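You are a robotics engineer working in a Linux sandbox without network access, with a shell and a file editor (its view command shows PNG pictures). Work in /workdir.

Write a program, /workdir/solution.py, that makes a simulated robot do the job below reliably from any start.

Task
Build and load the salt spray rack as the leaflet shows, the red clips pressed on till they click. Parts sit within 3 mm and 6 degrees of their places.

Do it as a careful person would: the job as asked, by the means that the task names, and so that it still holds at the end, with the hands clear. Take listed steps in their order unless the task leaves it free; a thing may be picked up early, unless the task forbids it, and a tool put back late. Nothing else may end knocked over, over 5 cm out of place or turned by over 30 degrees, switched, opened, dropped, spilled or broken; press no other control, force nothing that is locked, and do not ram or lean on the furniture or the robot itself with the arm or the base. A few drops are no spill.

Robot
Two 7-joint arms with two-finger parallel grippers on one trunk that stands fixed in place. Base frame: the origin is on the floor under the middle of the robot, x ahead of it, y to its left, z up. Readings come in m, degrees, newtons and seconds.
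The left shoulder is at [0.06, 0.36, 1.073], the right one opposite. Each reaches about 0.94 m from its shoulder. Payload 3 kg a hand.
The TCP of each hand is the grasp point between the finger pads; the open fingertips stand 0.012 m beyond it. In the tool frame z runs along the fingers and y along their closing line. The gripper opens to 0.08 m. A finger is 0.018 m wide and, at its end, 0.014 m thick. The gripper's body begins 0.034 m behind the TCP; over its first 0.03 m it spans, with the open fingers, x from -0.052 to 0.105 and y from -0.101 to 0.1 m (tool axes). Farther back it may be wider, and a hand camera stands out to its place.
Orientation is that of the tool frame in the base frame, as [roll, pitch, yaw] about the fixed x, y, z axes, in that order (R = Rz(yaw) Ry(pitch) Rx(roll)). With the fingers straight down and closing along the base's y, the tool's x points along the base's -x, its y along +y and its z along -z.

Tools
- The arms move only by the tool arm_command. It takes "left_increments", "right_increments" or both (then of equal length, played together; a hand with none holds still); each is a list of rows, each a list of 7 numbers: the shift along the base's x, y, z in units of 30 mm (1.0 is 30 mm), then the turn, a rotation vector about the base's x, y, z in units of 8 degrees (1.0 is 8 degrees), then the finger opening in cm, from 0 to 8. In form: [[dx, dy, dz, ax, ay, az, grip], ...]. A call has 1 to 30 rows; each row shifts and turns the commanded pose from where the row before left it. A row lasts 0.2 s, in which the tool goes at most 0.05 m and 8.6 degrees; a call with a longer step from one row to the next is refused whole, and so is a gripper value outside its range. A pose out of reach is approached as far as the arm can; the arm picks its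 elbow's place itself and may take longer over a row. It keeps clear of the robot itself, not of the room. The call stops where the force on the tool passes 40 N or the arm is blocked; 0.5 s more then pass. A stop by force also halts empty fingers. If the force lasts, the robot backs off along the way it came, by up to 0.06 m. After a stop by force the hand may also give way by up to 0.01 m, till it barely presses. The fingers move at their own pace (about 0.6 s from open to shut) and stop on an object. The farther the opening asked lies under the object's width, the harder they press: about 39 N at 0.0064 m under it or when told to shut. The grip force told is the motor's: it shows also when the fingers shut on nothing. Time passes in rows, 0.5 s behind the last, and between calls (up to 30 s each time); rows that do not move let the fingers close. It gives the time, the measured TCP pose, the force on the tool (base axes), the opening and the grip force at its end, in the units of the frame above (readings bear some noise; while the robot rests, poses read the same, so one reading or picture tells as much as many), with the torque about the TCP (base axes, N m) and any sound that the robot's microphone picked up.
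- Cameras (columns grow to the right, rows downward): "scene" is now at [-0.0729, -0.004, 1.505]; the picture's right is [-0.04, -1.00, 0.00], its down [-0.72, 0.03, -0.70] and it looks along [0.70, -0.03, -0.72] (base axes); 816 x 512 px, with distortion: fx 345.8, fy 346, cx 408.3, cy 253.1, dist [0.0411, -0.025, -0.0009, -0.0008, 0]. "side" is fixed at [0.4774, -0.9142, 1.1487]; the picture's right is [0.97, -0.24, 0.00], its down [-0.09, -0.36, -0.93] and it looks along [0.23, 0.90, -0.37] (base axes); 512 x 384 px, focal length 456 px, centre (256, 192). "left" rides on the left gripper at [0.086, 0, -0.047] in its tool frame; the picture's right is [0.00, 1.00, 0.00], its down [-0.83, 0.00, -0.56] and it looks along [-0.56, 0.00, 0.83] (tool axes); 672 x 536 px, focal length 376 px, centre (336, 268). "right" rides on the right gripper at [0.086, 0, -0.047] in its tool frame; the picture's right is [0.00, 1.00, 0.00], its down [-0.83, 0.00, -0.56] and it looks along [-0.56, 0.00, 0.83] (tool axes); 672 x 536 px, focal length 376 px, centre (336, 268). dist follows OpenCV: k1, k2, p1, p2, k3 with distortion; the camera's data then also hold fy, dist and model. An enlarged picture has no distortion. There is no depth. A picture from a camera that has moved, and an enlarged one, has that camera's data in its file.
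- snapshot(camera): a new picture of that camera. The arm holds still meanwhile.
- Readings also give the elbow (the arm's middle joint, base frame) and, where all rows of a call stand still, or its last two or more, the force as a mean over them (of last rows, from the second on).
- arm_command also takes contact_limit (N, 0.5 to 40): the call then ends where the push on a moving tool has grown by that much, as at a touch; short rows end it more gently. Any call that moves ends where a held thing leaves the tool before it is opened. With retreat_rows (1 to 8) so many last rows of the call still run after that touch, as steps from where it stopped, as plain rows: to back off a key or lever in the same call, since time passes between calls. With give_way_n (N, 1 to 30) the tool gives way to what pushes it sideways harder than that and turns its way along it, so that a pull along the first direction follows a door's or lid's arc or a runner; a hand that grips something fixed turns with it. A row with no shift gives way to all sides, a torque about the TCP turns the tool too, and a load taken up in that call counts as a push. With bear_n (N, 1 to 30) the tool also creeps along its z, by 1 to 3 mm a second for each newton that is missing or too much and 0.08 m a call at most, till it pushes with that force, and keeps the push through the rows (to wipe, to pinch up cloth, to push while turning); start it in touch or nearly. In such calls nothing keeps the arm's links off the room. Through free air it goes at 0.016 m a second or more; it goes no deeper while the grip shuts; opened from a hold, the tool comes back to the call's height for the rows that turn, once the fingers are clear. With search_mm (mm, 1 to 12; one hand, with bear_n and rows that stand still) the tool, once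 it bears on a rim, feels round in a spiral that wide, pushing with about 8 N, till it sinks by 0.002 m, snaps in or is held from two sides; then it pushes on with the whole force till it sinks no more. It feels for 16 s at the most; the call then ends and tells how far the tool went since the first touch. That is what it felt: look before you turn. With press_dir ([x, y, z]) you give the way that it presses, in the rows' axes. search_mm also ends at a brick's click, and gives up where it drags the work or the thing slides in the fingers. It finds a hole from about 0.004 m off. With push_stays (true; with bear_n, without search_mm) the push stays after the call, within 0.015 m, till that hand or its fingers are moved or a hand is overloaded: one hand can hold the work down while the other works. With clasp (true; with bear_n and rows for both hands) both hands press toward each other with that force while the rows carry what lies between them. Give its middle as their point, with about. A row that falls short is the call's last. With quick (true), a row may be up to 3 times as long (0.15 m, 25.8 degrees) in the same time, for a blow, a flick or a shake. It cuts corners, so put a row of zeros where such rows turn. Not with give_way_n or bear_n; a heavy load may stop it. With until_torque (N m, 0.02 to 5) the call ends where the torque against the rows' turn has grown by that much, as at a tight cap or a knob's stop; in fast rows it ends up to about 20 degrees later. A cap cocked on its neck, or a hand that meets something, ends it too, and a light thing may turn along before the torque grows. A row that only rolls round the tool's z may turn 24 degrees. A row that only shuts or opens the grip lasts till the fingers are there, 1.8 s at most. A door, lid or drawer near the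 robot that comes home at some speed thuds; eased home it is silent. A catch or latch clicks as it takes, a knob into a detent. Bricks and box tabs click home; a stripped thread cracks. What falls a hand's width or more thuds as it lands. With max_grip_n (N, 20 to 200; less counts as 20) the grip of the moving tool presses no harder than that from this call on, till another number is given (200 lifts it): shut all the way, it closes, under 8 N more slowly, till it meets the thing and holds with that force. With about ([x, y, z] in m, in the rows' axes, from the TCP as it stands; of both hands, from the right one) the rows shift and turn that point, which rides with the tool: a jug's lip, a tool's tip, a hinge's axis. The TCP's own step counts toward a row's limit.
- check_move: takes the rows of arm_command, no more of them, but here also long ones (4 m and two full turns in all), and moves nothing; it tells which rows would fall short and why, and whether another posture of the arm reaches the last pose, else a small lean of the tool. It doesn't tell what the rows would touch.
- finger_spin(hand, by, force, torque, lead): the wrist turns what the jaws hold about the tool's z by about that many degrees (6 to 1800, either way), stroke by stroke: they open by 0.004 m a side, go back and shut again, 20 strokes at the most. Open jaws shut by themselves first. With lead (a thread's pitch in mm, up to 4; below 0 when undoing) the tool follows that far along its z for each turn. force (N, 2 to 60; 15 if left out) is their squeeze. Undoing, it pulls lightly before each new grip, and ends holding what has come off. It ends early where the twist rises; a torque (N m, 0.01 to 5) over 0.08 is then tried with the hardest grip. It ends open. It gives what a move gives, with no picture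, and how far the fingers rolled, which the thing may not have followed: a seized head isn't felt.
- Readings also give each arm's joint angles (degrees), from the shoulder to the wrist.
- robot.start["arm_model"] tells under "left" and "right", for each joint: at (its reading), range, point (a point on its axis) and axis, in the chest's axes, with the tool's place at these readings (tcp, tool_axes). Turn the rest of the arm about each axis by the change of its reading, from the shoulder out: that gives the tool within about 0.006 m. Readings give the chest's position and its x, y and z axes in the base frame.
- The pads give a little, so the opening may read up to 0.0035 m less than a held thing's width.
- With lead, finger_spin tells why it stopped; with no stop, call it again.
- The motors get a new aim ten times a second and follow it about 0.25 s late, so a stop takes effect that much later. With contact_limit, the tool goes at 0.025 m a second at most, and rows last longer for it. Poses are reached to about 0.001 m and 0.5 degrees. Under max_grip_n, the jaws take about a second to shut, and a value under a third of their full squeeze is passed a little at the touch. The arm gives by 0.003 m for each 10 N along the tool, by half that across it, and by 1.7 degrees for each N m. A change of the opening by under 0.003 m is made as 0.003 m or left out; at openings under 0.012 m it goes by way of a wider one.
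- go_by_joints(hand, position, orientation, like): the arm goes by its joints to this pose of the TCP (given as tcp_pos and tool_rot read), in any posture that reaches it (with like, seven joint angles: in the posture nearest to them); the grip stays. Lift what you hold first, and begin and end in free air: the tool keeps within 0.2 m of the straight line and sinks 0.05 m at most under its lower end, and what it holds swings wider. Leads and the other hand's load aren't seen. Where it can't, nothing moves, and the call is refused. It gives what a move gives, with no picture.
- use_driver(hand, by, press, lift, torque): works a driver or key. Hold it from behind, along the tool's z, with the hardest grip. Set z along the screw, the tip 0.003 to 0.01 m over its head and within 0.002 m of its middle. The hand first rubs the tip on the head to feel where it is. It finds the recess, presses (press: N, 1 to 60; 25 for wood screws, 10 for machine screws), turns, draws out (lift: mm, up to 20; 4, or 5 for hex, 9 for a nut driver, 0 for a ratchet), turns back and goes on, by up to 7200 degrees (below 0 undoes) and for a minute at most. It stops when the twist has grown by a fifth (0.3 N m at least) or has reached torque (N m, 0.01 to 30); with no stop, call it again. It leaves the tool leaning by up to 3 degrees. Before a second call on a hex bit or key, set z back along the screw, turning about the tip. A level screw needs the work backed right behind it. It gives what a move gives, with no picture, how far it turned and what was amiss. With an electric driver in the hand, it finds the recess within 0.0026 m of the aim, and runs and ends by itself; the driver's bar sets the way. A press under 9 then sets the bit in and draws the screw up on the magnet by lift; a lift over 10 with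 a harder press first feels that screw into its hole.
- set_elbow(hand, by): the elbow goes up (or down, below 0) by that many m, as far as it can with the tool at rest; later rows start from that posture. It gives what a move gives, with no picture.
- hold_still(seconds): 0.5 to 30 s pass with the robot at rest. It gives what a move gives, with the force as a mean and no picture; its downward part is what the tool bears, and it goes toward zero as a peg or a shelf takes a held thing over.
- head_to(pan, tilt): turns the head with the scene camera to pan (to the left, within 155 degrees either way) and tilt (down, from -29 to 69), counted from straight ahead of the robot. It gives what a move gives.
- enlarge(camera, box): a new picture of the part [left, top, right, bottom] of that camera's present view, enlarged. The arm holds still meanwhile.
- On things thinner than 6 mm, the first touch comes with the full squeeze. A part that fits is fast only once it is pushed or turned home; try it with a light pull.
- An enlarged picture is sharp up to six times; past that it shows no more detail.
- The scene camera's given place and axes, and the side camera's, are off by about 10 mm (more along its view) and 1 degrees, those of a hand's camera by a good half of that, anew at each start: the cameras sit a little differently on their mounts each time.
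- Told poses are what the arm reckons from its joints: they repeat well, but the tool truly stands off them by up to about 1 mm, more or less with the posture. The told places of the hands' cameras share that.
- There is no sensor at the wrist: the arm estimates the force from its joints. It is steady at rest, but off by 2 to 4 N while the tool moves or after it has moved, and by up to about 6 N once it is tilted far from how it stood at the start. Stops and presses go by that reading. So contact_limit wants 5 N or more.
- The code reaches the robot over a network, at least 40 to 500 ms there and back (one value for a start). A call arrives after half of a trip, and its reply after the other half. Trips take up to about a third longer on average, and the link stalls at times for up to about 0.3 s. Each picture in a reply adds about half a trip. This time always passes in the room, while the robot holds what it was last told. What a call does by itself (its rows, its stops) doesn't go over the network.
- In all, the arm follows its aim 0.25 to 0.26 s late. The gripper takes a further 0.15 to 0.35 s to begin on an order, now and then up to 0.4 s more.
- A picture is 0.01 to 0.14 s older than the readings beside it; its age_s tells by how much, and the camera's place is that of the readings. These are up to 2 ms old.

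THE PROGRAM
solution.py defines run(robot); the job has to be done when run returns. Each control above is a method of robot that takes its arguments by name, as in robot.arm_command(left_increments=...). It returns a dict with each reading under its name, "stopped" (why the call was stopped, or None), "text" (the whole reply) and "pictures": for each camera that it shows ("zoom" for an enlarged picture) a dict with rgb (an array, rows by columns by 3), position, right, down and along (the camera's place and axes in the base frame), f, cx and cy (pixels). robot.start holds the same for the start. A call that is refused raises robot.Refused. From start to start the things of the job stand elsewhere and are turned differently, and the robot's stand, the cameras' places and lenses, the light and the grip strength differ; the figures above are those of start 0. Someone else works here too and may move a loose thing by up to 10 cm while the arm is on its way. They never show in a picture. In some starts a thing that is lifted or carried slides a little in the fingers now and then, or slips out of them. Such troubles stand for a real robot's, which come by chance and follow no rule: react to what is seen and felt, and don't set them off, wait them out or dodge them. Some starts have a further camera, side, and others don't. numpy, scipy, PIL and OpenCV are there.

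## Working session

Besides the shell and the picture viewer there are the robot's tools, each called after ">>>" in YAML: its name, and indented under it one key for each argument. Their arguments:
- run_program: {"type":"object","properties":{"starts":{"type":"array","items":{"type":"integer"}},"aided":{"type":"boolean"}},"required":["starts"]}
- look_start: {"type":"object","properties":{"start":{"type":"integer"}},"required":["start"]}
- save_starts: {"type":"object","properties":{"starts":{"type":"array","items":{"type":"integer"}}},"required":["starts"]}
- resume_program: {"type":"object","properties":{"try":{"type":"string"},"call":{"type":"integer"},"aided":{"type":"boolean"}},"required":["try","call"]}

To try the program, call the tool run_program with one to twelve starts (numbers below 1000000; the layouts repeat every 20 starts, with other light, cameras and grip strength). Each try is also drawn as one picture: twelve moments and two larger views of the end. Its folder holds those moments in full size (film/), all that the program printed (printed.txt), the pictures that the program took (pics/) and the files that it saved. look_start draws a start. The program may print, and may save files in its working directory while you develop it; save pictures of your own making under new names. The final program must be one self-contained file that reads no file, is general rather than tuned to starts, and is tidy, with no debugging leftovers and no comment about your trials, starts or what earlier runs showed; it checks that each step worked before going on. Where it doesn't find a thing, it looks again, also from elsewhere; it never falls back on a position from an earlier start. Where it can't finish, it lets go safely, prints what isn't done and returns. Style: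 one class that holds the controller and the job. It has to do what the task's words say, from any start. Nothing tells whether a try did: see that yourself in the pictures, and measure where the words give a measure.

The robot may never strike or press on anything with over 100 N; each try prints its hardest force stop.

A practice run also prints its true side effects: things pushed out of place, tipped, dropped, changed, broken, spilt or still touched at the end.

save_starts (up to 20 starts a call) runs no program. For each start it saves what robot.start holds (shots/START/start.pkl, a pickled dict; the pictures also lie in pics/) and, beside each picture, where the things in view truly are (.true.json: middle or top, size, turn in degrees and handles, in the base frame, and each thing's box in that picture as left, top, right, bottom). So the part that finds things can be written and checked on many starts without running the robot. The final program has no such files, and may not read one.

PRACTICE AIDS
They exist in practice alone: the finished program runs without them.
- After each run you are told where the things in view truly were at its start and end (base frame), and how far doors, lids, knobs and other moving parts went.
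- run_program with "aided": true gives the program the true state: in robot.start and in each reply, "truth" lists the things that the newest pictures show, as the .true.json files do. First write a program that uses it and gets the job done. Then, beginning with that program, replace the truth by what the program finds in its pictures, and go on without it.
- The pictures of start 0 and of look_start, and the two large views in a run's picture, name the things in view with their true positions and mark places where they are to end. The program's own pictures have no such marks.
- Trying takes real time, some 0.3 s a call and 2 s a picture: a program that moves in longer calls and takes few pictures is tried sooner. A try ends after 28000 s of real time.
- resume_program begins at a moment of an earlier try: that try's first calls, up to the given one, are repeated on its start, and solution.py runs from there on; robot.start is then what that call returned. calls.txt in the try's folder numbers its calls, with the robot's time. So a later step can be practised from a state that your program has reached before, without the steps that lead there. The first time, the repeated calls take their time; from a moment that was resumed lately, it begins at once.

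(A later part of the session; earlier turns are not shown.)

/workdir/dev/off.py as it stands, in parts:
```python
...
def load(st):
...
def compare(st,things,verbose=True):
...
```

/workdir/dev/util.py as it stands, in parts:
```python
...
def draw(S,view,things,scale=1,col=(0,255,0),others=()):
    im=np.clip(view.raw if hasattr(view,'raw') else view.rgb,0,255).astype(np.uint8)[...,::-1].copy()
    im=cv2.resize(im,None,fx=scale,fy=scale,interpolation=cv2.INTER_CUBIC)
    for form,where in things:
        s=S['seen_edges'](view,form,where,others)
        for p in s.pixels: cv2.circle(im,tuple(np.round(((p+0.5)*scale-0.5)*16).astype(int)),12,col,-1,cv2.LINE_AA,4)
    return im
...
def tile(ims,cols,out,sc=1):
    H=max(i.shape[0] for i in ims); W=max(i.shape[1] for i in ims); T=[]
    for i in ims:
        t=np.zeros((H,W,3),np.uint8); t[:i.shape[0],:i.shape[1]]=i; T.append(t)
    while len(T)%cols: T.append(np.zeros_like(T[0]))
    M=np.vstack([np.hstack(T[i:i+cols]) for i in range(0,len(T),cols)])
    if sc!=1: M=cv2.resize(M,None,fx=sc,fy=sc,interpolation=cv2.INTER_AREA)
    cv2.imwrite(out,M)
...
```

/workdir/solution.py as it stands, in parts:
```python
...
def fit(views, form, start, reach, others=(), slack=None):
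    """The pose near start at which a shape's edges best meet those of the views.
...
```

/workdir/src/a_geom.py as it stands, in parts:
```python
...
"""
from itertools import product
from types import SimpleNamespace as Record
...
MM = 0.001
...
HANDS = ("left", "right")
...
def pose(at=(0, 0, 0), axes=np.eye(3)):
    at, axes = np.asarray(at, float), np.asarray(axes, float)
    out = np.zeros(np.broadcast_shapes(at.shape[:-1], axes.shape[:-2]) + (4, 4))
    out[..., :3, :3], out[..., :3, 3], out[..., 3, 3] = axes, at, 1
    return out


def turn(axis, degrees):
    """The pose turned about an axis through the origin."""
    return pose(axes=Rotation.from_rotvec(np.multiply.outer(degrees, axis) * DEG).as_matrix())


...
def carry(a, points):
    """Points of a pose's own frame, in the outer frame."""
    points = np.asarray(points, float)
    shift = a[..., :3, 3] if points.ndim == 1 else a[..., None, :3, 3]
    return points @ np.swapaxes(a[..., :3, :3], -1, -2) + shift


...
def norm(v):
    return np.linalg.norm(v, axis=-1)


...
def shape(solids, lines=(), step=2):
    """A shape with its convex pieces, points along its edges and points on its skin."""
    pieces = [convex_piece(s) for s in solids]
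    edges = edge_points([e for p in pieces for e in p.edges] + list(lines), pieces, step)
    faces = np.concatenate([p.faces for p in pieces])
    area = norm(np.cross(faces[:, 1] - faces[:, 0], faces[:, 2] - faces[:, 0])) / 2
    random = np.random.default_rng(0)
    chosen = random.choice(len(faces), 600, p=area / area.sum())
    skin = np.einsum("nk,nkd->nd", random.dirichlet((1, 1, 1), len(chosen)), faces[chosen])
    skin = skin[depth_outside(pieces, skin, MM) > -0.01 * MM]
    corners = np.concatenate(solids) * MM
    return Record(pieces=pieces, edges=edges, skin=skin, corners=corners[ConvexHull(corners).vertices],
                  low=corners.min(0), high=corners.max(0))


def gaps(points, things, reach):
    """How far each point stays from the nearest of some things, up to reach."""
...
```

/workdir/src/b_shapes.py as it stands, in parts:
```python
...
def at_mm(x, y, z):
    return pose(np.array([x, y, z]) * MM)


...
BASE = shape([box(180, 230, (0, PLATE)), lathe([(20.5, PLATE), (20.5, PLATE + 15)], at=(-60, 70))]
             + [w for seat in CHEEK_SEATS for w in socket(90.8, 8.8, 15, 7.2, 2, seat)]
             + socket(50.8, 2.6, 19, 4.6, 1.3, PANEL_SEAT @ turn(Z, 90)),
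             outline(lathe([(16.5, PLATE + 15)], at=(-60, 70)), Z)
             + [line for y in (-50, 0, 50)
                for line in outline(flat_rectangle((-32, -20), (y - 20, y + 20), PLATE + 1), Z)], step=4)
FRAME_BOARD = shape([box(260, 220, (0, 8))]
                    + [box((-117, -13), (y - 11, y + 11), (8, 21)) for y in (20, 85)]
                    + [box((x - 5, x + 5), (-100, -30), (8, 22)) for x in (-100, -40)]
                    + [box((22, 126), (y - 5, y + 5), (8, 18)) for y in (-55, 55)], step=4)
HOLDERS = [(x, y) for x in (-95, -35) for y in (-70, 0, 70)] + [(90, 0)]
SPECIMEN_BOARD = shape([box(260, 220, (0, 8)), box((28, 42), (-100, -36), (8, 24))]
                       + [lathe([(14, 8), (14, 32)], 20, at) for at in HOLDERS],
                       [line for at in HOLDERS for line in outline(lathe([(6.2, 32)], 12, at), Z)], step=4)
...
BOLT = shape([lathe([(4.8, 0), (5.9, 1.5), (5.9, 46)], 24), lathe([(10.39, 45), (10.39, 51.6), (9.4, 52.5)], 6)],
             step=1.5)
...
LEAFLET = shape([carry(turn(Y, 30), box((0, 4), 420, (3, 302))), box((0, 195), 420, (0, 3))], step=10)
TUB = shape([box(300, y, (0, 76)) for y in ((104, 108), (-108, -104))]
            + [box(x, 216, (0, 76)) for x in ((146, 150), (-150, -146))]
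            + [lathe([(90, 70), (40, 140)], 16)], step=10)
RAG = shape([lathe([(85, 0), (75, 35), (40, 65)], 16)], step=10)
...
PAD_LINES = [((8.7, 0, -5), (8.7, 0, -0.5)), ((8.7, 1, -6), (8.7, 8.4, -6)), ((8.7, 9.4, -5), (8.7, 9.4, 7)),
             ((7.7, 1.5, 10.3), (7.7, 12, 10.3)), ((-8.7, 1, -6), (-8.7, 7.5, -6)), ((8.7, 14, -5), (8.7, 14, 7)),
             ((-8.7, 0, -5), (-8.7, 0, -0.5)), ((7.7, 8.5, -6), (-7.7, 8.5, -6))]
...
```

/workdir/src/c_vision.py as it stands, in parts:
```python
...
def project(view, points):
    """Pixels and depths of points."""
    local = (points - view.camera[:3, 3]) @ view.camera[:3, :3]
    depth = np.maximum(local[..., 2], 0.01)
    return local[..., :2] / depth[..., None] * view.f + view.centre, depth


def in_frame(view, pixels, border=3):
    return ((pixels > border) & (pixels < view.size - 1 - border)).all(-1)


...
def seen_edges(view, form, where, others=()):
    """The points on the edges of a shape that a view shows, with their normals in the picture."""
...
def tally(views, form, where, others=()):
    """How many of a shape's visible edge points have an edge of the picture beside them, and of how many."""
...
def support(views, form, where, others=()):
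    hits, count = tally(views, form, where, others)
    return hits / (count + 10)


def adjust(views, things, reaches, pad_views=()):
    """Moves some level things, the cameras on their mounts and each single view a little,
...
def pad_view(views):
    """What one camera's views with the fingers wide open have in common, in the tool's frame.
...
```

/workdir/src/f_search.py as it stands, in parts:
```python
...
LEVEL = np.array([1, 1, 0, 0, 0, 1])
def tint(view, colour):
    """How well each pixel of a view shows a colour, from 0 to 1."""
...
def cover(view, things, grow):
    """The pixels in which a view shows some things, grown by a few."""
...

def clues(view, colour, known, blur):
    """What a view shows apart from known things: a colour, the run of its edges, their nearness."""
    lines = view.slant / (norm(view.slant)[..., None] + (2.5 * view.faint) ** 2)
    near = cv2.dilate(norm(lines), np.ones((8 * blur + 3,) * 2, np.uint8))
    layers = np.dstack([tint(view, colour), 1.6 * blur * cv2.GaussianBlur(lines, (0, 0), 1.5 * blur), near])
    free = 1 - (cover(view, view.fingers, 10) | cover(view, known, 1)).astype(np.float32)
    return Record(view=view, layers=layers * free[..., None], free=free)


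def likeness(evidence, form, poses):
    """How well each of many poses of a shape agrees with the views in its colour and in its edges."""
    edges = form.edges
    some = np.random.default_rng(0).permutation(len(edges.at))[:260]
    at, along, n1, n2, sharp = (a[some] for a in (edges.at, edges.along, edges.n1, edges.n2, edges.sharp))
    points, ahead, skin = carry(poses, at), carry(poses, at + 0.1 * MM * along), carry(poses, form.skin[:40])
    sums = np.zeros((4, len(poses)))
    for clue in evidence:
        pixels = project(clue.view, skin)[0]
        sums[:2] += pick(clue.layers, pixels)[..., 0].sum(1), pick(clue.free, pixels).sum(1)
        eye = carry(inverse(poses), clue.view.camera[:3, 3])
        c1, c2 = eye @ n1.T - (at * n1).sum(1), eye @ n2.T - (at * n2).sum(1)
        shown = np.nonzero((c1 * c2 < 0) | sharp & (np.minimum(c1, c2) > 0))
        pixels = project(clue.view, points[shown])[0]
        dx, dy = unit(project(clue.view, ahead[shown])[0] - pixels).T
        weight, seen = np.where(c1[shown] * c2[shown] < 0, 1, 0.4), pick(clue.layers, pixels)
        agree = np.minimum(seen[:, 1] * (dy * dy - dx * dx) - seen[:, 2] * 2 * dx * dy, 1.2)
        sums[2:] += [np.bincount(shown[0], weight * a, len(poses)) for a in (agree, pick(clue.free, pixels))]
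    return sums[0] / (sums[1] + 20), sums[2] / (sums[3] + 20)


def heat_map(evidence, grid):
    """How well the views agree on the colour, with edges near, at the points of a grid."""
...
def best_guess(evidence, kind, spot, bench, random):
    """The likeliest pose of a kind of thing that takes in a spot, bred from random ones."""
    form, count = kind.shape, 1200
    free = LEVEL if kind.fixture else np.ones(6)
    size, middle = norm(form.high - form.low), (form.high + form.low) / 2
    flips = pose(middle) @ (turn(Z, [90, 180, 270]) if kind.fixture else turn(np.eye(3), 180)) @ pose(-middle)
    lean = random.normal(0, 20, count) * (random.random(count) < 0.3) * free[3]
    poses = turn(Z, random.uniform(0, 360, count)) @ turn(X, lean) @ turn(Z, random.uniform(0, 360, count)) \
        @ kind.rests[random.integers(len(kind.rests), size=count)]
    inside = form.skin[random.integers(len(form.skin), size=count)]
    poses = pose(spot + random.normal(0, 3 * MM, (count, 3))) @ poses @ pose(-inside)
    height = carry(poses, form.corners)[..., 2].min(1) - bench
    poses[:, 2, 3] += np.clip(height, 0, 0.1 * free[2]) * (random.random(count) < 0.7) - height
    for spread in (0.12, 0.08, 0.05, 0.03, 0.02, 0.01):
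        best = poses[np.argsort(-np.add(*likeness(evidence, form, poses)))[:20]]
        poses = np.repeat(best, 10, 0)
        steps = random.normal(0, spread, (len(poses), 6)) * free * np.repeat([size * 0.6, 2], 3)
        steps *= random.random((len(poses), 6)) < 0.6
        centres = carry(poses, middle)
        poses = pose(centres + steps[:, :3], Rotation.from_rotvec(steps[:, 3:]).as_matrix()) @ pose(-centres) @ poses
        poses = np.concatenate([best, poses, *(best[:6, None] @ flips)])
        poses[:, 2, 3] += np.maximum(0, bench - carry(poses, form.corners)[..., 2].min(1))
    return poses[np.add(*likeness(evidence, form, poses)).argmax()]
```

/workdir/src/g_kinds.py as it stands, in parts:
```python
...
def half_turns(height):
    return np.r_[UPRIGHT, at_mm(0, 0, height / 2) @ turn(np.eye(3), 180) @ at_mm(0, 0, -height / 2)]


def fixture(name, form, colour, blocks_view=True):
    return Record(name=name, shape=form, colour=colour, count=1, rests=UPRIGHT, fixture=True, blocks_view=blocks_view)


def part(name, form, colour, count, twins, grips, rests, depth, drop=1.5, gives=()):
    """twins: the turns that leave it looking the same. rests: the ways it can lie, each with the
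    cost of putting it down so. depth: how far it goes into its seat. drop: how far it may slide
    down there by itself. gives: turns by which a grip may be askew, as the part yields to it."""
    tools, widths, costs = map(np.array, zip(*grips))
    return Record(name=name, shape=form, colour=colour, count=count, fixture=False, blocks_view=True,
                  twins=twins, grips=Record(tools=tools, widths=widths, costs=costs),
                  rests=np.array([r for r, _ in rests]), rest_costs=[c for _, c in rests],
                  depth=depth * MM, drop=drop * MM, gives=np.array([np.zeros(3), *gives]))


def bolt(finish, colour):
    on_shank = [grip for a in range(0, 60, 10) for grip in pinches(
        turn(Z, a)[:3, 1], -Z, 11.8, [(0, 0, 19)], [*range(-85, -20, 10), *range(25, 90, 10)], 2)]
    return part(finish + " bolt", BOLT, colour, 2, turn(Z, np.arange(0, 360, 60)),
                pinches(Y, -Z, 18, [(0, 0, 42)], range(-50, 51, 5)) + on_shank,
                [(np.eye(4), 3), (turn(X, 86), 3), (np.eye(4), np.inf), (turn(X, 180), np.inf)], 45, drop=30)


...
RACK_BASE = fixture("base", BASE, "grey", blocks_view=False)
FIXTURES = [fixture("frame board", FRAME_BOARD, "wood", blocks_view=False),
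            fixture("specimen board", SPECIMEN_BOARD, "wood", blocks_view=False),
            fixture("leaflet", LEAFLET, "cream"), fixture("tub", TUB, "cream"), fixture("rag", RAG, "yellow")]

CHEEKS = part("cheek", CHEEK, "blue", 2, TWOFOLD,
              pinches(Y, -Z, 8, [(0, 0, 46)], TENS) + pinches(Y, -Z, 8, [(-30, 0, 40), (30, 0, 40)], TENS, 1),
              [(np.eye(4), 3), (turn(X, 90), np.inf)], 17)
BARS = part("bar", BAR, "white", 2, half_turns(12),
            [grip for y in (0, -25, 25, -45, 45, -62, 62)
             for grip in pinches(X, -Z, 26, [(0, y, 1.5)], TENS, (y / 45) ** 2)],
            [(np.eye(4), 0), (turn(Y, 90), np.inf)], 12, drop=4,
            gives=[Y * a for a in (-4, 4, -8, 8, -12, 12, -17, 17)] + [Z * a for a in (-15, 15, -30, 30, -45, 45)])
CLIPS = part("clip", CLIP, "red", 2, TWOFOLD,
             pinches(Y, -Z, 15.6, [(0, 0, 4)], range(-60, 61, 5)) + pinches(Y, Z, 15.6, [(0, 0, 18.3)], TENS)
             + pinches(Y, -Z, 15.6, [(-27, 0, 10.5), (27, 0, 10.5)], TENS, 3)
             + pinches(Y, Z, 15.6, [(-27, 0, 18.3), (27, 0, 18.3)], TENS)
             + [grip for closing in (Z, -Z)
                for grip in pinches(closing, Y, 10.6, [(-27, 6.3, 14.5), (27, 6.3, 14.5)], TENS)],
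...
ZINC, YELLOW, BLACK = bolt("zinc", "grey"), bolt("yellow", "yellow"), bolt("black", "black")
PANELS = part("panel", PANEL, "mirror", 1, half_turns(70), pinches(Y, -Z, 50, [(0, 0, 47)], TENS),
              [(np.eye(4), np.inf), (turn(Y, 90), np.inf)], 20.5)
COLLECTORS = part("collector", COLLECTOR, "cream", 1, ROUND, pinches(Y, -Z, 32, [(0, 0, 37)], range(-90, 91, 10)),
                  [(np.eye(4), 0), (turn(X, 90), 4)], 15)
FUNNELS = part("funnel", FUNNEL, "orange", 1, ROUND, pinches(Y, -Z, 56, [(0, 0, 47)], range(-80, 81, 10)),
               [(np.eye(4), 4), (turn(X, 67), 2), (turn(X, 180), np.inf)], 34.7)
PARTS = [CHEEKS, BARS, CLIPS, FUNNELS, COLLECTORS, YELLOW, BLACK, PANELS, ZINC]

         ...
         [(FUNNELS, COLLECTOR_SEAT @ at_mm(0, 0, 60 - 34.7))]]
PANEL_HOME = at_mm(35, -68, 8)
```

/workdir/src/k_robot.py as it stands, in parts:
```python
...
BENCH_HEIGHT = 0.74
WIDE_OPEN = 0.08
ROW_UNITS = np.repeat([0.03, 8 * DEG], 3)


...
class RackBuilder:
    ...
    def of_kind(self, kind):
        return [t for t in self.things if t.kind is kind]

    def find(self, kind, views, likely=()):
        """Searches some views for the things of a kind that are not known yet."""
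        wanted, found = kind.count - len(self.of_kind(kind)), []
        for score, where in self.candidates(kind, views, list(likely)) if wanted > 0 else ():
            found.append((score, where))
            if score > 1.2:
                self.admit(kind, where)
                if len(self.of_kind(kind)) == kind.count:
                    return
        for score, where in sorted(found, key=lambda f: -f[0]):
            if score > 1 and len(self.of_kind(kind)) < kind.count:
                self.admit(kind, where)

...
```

```bash
cd /workdir && python - <<'EOF'
p='src/b_shapes.py'; s=open(p).read()
s=s.replace("((7.7, 1.5, 10.3), (7.7, 12, 10.3))","((7.7, 1.5, 10), (7.7, 12, 10))").replace("((8.7, 14, -5), (8.7, 14, 7))","((8.7, 14.5, -5), (8.7, 14.5, 7))")
open(p,'w').write(s)

p='src/f_search.py'; s=open(p).read()
old=s[s.index('def clues'):s.index('def likeness')]
new='''def without(view, things):
    """A view with the edges of some known things wiped out."""
    mask = np.zeros(view.rgb.shape[:2], np.uint8)
    for thing in things:
        seen = seen_edges(view, thing.shape, thing.pose, [t for t in things if t is not thing])
        half = seen.normal[:, ::-1] * (1, -1) * (thing.shape.step / 2 * seen.scale)[:, None]
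        cv2.polylines(mask, np.rint(np.stack([seen.pixels - half, seen.pixels + half], 1)).astype(np.int32), False, 1, 4)
    return Record(**{**vars(view), "slant": view.slant * (1 - mask)[..., None]})


def clues(view, colour, known, blur):
    """What a view shows beside some known things: a colour, the run of its edges, their nearness."""
    lines = view.slant / (norm(view.slant)[..., None] + (2.5 * view.faint) ** 2)
    near = cv2.dilate(norm(lines), np.ones((8 * blur + 3,) * 2, np.uint8))
    layers = np.dstack([tint(view, colour), 1.6 * blur * cv2.GaussianBlur(lines, (0, 0), 1.5 * blur), near])
    free = 1 - (cover(view, view.fingers, 10) | cover(view, known, 1)).astype(np.float32)
    return Record(view=view, layers=layers * free[..., None], free=free)


'''
s=s.replace(old,new)
old=s[s.index('    for spread in (0.12'):]
new='''    for spread in (0.12, 0.08, 0.06, 0.04, 0.03, 0.02, 0.01):
        best = poses[np.argsort(-np.add(*likeness(evidence, form, poses)))[:20]]
        steps = random.normal(0, spread, (200, 6)) * free * np.r_[0.3 * (form.high - form.low) + 0.3 * size, 2, 2, 2]
        steps *= random.random((200, 6)) < 0.45
        moves = pose(middle + steps[:, :3], Rotation.from_rotvec(steps[:, 3:]).as_matrix()) @ pose(-middle)
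        poses = np.concatenate([best, np.repeat(best, 10, 0) @ moves, *(best[:6, None] @ flips)])
        poses[:, 2, 3] += np.maximum(0, bench - carry(poses, form.corners)[..., 2].min(1))
    return poses[np.add(*likeness(evidence, form, poses)).argmax()]


def polish(views, kind, guess, others):
    """Fits a part; where it is nearly alike from both ends, or along its length, tries those poses too."""
    def merit(where):
        hits, count = tally(views, kind.shape, where, others)
        return hits - 0.5 * count

    first = fit(views, kind.shape, guess, 3 * MM, others)[0]
    return max([first] + [fit(views, kind.shape, first @ other, 3 * MM, others)[0] for other in kind.lookalikes], key=merit)
'''
s=s.replace(old,new)
open(p,'w').write(s)

p='src/a_geom.py'; s=open(p).read()
s=s.replace("low=corners.min(0), high=corners.max(0))\n\n\ndef gaps","low=corners.min(0), high=corners.max(0), step=step * MM)\n\n\ndef gaps")
open(p,'w').write(s)

p='src/g_kinds.py'; s=open(p).read()
s=s.replace("depth, drop=1.5, gives=()):","depth, drop=1.5, gives=(), lookalikes=()):")
s=s.replace("gives=np.array([np.zeros(3), *gives]))","gives=np.array([np.zeros(3), *gives]), lookalikes=lookalikes)")
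s=s.replace("""[(np.eye(4), 3), (turn(X, 90), np.inf)], 17)""","""[(np.eye(4), 3), (turn(X, 90), np.inf)], 17, lookalikes=[half_turns(75)[1], at_mm(0, 0, 6), at_mm(0, 0, -6)])""")
s=s.replace("""(-15, 15, -30, 30, -45, 45)])""","""(-15, 15, -30, 30, -45, 45)],
            lookalikes=[at_mm(0, y, 0) for y in (-20, -10, 10, 20)])""")
s=s.replace("""(turn(X, 90), 4)], 15)""","""(turn(X, 90), 4)], 15, lookalikes=[half_turns(60)[1]])""")
s=s.replace('''FIXTURES = [fixture("frame board", FRAME_BOARD, "wood", blocks_view=False),
            fixture("specimen board", SPECIMEN_BOARD, "wood", blocks_view=False),
            fixture("leaflet", LEAFLET, "cream"), fixture("tub", TUB, "cream"), fixture("rag", RAG, "yellow")]''','''BOARDS = [fixture("specimen board", SPECIMEN_BOARD, "wood", blocks_view=False),
          fixture("frame board", FRAME_BOARD, "wood", blocks_view=False)]
CLUTTER = [fixture("leaflet", LEAFLET, "cream"), fixture("tub", TUB, "cream"), fixture("rag", RAG, "yellow")]''')
s=s.replace("PARTS = [CHEEKS, BARS, CLIPS, FUNNELS, COLLECTORS, YELLOW, BLACK, PANELS, ZINC]","PARTS = [CHEEKS, BARS, CLIPS, FUNNELS, PANELS, COLLECTORS, YELLOW, BLACK, ZINC]")
s=s.replace("PANEL_HOME = at_mm(35, -68, 8)",'''
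# Where the boards keep their parts.
HOMES = [(CHEEKS, FRAME_BOARD, at_mm(-65, y, 8)) for y in (20, 85)] + [(PANELS, SPECIMEN_BOARD, at_mm(35, -68, 8))] \\
    + [(kind, SPECIMEN_BOARD, at_mm(*at, 8)) for kind in (YELLOW, BLACK, ZINC) for at in HOLDERS[:6]]''')
open(p,'w').write(s)

p='src/k_robot.py'; s=open(p).read()
old=s[s.index('    def find(self'):]
new='''    def find_fixture(self, kind, views):
        """Searches some views for a board, or for one of the things that stand around."""
        evidence = [clues(v, kind.colour, [t for t in self.things if t.kind.blocks_view], 4) for v in views]
        found = []
        for spot in islice(self.hot_spots(evidence, 0.012, 0.1), 4):
            where = best_guess(evidence, kind, spot, self.bench, self.random)
            where = fit(views, kind.shape, where, 8 * MM, slack=LEVEL * 0.03 + 1e-4)[0]
            if (gaps(carry(where, kind.shape.skin), self.things, 0.01) < 5 * MM).mean() < 0.4:
                found.append((sum(likeness(evidence, kind.shape, where[None]))[0], where))
        score, where = max(found, key=lambda f: f[0], default=(0, None))
        if score > 0.8:
            self.add(kind, where)

    def find_parts(self, kinds, views):
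        """Searches some views for the parts of some kinds that are not known yet."""
        views, before = [without(v, self.things) for v in views], len(self.things)
        for kind in kinds:
            doubtful, known = [], len(self.things)
            for score, where in self.candidates(kind, views):
                doubtful.append((score, where))
                if score > SURE:
                    self.add(kind, where)
            for score, where in sorted(doubtful, key=lambda d: -d[0]):
                if score > LIKELY and self.missing(kind) and self.is_free(kind, where):
                    self.add(kind, where)
            views = [without(v, self.things[known:]) for v in views]
        self.sort_finishes([t for t in self.things[before:] if t.shape is BOLT], views)

    def sort_finishes(self, bolts, views):
        """Deals the finishes out among some bolts by their colours."""
        kinds, shares = [bolt.kind for bolt in bolts], {}
        for kind in {k.name: k for k in kinds}.values():
            evidence = [clues(v, kind.colour, [], 1) for v in views]
            shares[kind.name] = likeness(evidence, BOLT, np.array([b.pose for b in bolts]))[0]
        if bolts:
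            for kind, i in zip(kinds, linear_sum_assignment([-shares[k.name] for k in kinds])[1]):
                bolts[i].kind = kind

    def missing(self, kind):
        return kind.count - len(self.of_kind(kind))

    def is_free(self, kind, where):
        """Whether no known part already fills the room that a new one would take."""
        parts = [t for t in self.things if not t.kind.fixture]
        return (gaps(carry(where, kind.shape.skin), parts, 2 * MM) < MM).mean() < 0.3

    def add(self, kind, where):
        self.things.append(Record(kind=kind, shape=kind.shape, pose=where, seat=None))

    def hot_spots(self, evidence, step, apart):
        """Yields the places over the bench where the views agree best on a colour, outside known things."""
        cells = np.moveaxis(np.mgrid[-0.33:0.27:step, -0.66:0.66:step, 0.006:0.1:1.4 * step], 0, -1)
        grid = carry(self.base.pose, cells)
        heat = heat_map(evidence, grid)
        while heat.max() > 0.002:
            spot = grid.reshape(-1, 3)[heat.argmax()]
            known = gaps(spot, self.things, 0.01) < 3 * MM and step < 0.01
            heat[norm((grid - spot) * (1, 1, known)) < (0.012 if known else apart)] = 0
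            if not known:
                yield spot

    def candidates(self, kind, views):
        """Yields scored poses for a missing part: from the boards' places for it, then from the pictures."""
        if not self.missing(kind):
            return
        evidence = [clues(v, kind.colour, [t for t in self.things if t.kind.blocks_view], 1) for v in views]
        homes = [(None, t.pose @ home) for k, board, home in HOMES for t in self.things if k is kind and t.shape is board]
        for spot, guess in chain(homes, ((s, None) for s in islice(self.hot_spots(evidence, 0.006, 0.022), 14))):
            middle = guess[:3, 3] if spot is None else spot
            near = [c for c in evidence
                    if in_frame(c.view, project(c.view, middle)[0]) and norm(c.view.camera[:3, 3] - middle) < 0.55]
            if spot is not None:
                guess = best_guess(near, kind, spot, self.bench, self.random)
            where = polish([c.view for c in near], kind, guess, self.things)
            if self.is_free(kind, where):
                colour = likeness(near, kind.shape, where[None])[0][0]
                yield support([c.view for c in near], kind.shape, where, self.things) + min(colour - 0.4, 0), where
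            if not self.missing(kind):
                return
'''
s=s.replace(old,new).replace("WIDE_OPEN = 0.08\n","WIDE_OPEN = 0.08\nSURE, LIKELY = 0.6, 0.45\n")
open(p,'w').write(s)
p='src/a_geom.py'; s=open(p).read()
s=s.replace("from itertools import product","from itertools import chain, islice, product")
open(p,'w').write(s)
p='dev/off.py'; s=open(p).read()
s+='''
def calibrated(st):
    b,views=load(st); pv=[]
    for k,h in enumerate(HANDS):
        vs=views[8*k:8*k+4]
        pv.append(pad_view(views[8*k:8*k+8])); adjust(vs,[Record(shape=BASE,pose=b.base.pose)],(4,3,2,1.3),pv[-1:])
    for v in views: v.camera=v.told@v.lens.pose@v.sway.pose
    return b,views,pv
def restore(b,st):
    kinds={k.name:k for k in BOARDS+CLUTTER+PARTS+[RACK_BASE]}
    b.things=[Record(kind=kinds[n],shape=kinds[n].shape,pose=p,seat=None) for n,p in pickle.load(open(f'/workdir/tmp/things{st}.pkl','rb'))]
    b.base=b.things[0]
'''
open(p,'w').write(s)
EOF
cat > dev/t9.py <<'EOF'
from off import *
for st in map(int,sys.argv[1:]):
    b,views,pv=calibrated(st); t0=time.process_time(); log=[]
    orig=b.candidates
    def cand(kind,views):
        for s,w in orig(kind,views):
            log.append((kind.name,s)); yield s,w
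    b.candidates=cand
    for kind in BOARDS: b.find_fixture(kind,views)
    adjust(views,b.things,(5,3,2,1.3,1),pv)
    for kind in CLUTTER: b.find_fixture(kind,views)
    t1=time.process_time()
    b.find_parts(PARTS,views)
    print('start',st,'time %.0f %.0f'%(t1-t0,time.process_time()-t1),'missing',[k.name for k in BOARDS+CLUTTER+PARTS if b.missing(k)])
    last=None; s=''
    for n,x in log: s+=(' | '+n[:6] if n!=last else '')+' %.0f'%(100*x); last=n
    print('  ',s)
    bad,errs=compare(st,b.things); print('   mean err %.1f'%np.mean(errs),flush=True)
    pickle.dump([(t.kind.name,t.pose) for t in b.things],open(f'/workdir/tmp/things{st}.pkl','wb'))
EOF
cd dev && export OMP_NUM_THREADS=1 OPENBLAS_NUM_THREADS=1 && (python t9.py 0 1 2 3 4 > ../tmp/o1.txt 2>&1 & python t9.py 5 6 7 8 9 > ../tmp/o2.txt 2>&1; wait; cat ../tmp/o1.txt ../tmp/o2.txt)
```

```text
start 0 time 30 25 missing []
    | cheek 73 81 | bar 82 84 | clip 55 81 82 | funnel 67 | panel 77 | collec 92 | yellow -30 -29 -24 -28 -27 -25 77 79 | black  -21 -24 -25 -26 -18 -17 77 71 | zinc b -21 -17 -22 -11 -27 -29 57 58 21 78 34 32 31 26 34 19 30 20 22
   OFF zinc sample bolt [0.614, -0.454, 0.748] [-1.  -0.6  3. ] tilt 95 vs 86
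   mean err 1.2
start 1 time 30 18 missing []
    | cheek 80 81 | bar 66 90 | clip 87 90 | funnel 78 | panel 70 | collec 18 19 89 | yellow -27 -24 -29 -22 -14 66 77 | black  -27 -23 -29 -21 -16 70 75 | zinc b -8 -16 -19 0 -23 83 22 70
   OFF rack cheek [0.695, 0.272, 0.785] [-0.7  0.3  1.1] tilt 180 vs 0
   OFF rack cheek [0.689, 0.207, 0.785] [-0.   0.8  0.9] tilt 179 vs 0
   OFF hanger bar [0.927, 0.231, 0.746] [-0.3  0.3  5.2] tilt 30 vs 0
   mean err 1.3
start 2 time 30 19 missing []
    | cheek 72 77 | bar 89 85 | clip 84 88 | funnel 74 | panel 79 | collec 31 48 37 87 | yellow -30 -22 -24 -33 -28 -15 65 80 | black  -28 -16 -21 -31 -25 -26 80 81 | zinc b -12 -16 -20 -10 -28 -27 77 72
   OFF rack cheek [0.697, 0.305, 0.785] [-0.2  0.5  1.4] tilt 179 vs 0
   OFF rack cheek [0.699, 0.24, 0.785] [-0.4  0.4  0.5] tilt 180 vs 0
   mean err 0.9
start 3 time 31 21 missing []
    | cheek 68 72 | bar 79 87 | clip 78 78 | funnel 73 | panel 72 | collec 89 | yellow -29 -25 -27 -30 26 -18 37 77 75 | black  -27 -24 -30 -29 65 -26 85 | zinc b 0 -17 -24 -19 -28 77 20 40 38 24 35 35 75
   OFF rack cheek [0.663, 0.323, 0.785] [0.6 0.4 1.2] tilt 180 vs 0
   mean err 1.0
start 4 time 29 16 missing []
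    | cheek 83 84 | bar 85 87 | clip 88 88 | funnel 73 | panel 72 | collec 86 | yellow -33 -29 -2 -19 -27 69 79 | black  -33 -31 -27 -18 -29 87 82 | zinc b -16 -28 -23 -7 -28 80 70
   mean err 1.1
start 5 time 31 19 missing []
    | cheek 71 80 | bar 57 83 82 | clip 87 89 | funnel 75 | panel 72 | collec 74 | yellow -30 -32 -27 -34 -30 65 76 | black  -30 -31 -30 -34 -30 -30 68 76 | zinc b -20 -29 -30 -20 -28 -32 71 19 62
   OFF fog collector [0.729, -0.121, 0.77] [0.2 1.3 0.1] tilt 127 vs 53
   mean err 1.5
start 6 time 31 18 missing []
    | cheek 77 77 | bar 89 89 | clip 81 85 | funnel 69 | panel 73 | collec 87 | yellow -32 -31 -20 -31 -26 -30 73 80 | black  -30 -30 -24 -30 -18 -23 86 75 | zinc b -13 -29 -23 -15 -25 -29 78 70
   OFF rack cheek [0.695, 0.285, 0.785] [0.1 0.8 0.3] tilt 179 vs 0
   mean err 0.7
start 7 time 30 21 missing []
    | cheek 77 81 | bar 83 92 | clip 59 86 77 | funnel 76 | panel 81 | collec 87 | yellow -25 -30 -28 -30 -24 69 84 | black  -24 -28 -27 -30 -24 75 85 | zinc b -8 -17 -20 -13 -23 18 22 29 37 28 33 78 30 31 28 32 75
   OFF rack cheek [0.645, 0.35, 0.785] [-0.6  0.6  0.9] tilt 179 vs 0
   mean err 0.6
start 8 time 31 19 missing []
    | cheek 85 89 | bar 86 83 | clip 89 47 91 | funnel 68 | panel 78 | collec 92 | yellow -30 -32 -28 -22 -26 -27 67 83 | black  -26 -25 -15 -22 -13 -21 75 70 | zinc b -13 -14 -12 -12 -24 -25 20 74 28 72
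   OFF rack cheek [0.608, 0.349, 0.785] [0.1 0.3 1.4] tilt 180 vs 0
   OFF rack cheek [0.617, 0.285, 0.785] [-0.6  0.1  1. ] tilt 179 vs 0
   mean err 1.5
start 9 time 29 21 missing []
    | cheek 85 86 | bar 87 86 | clip 86 85 | funnel 76 | panel 79 | collec 93 | yellow -30 -27 -29 -28 -25 -19 70 85 | black  -29 -21 -28 -26 -27 -22 85 80 | zinc b -11 -14 -13 -17 -25 -25 83 23 31 28 28 22 28 26 27 28 71
   OFF rack cheek [0.661, 0.305, 0.785] [-0.3  0.1  1.3] tilt 180 vs 0
   OFF rack cheek [0.667, 0.24, 0.785] [0.2 0.9 1.1] tilt 180 vs 0
   mean err 1.1
```

```bash
cd /workdir/dev && cat > t18.py <<'EOF'
from off import *
ims=[]
for st in (5,1,8):
    b,views,pv=calibrated(st); restore(b,st); adjust(views,b.things[:3],(3,2,1.3,1),pv)
    for kind in (COLLECTORS,CHEEKS):
        t=b.of_kind(kind)[0]; others=[o for o in b.things if o is not t]
        near=[v for v in views if in_frame(v,project(v,t.pose[:3,3])[0]) and norm(v.camera[:3,3]-t.pose[:3,3])<0.55]
        for f in (np.eye(4),kind.lookalikes[0]):
            w=fit(near,kind.shape,t.pose@f,3*MM,others)[0]; h,c=tally(near,kind.shape,w,others); print(st,kind.name,w[2,2].round(2),round(h),round(c),round(h-.5*c))
            if st==5 and kind is COLLECTORS and w[2,2]>0:
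                for v in near[:8]:
                    im=draw(S,v,[(kind.shape,w)],4,others=others); c=(project(v,carry(w,[0,0,0.03]))[0]*4).astype(int).clip(220,None); ims.append(im[c[1]-220:c[1]+220,c[0]-220:c[0]+220])
tile(ims,4,'../tmp/a.png')
EOF
python t18.py
```

```text
5 collector -0.61 1386 1539 617
5 collector 0.6 1496 1654 669
5 cheek 1.0 993 1217 385
5 cheek -1.0 1010 1301 359
1 collector 1.0 1113 1240 492
1 collector -1.0 1060 1160 480
1 cheek -1.0 899 1080 359
1 cheek 1.0 851 992 355
8 collector 1.0 1600 1664 768
8 collector -1.0 1456 1510 700
8 cheek -1.0 938 1066 405
8 cheek 1.0 859 957 380
```

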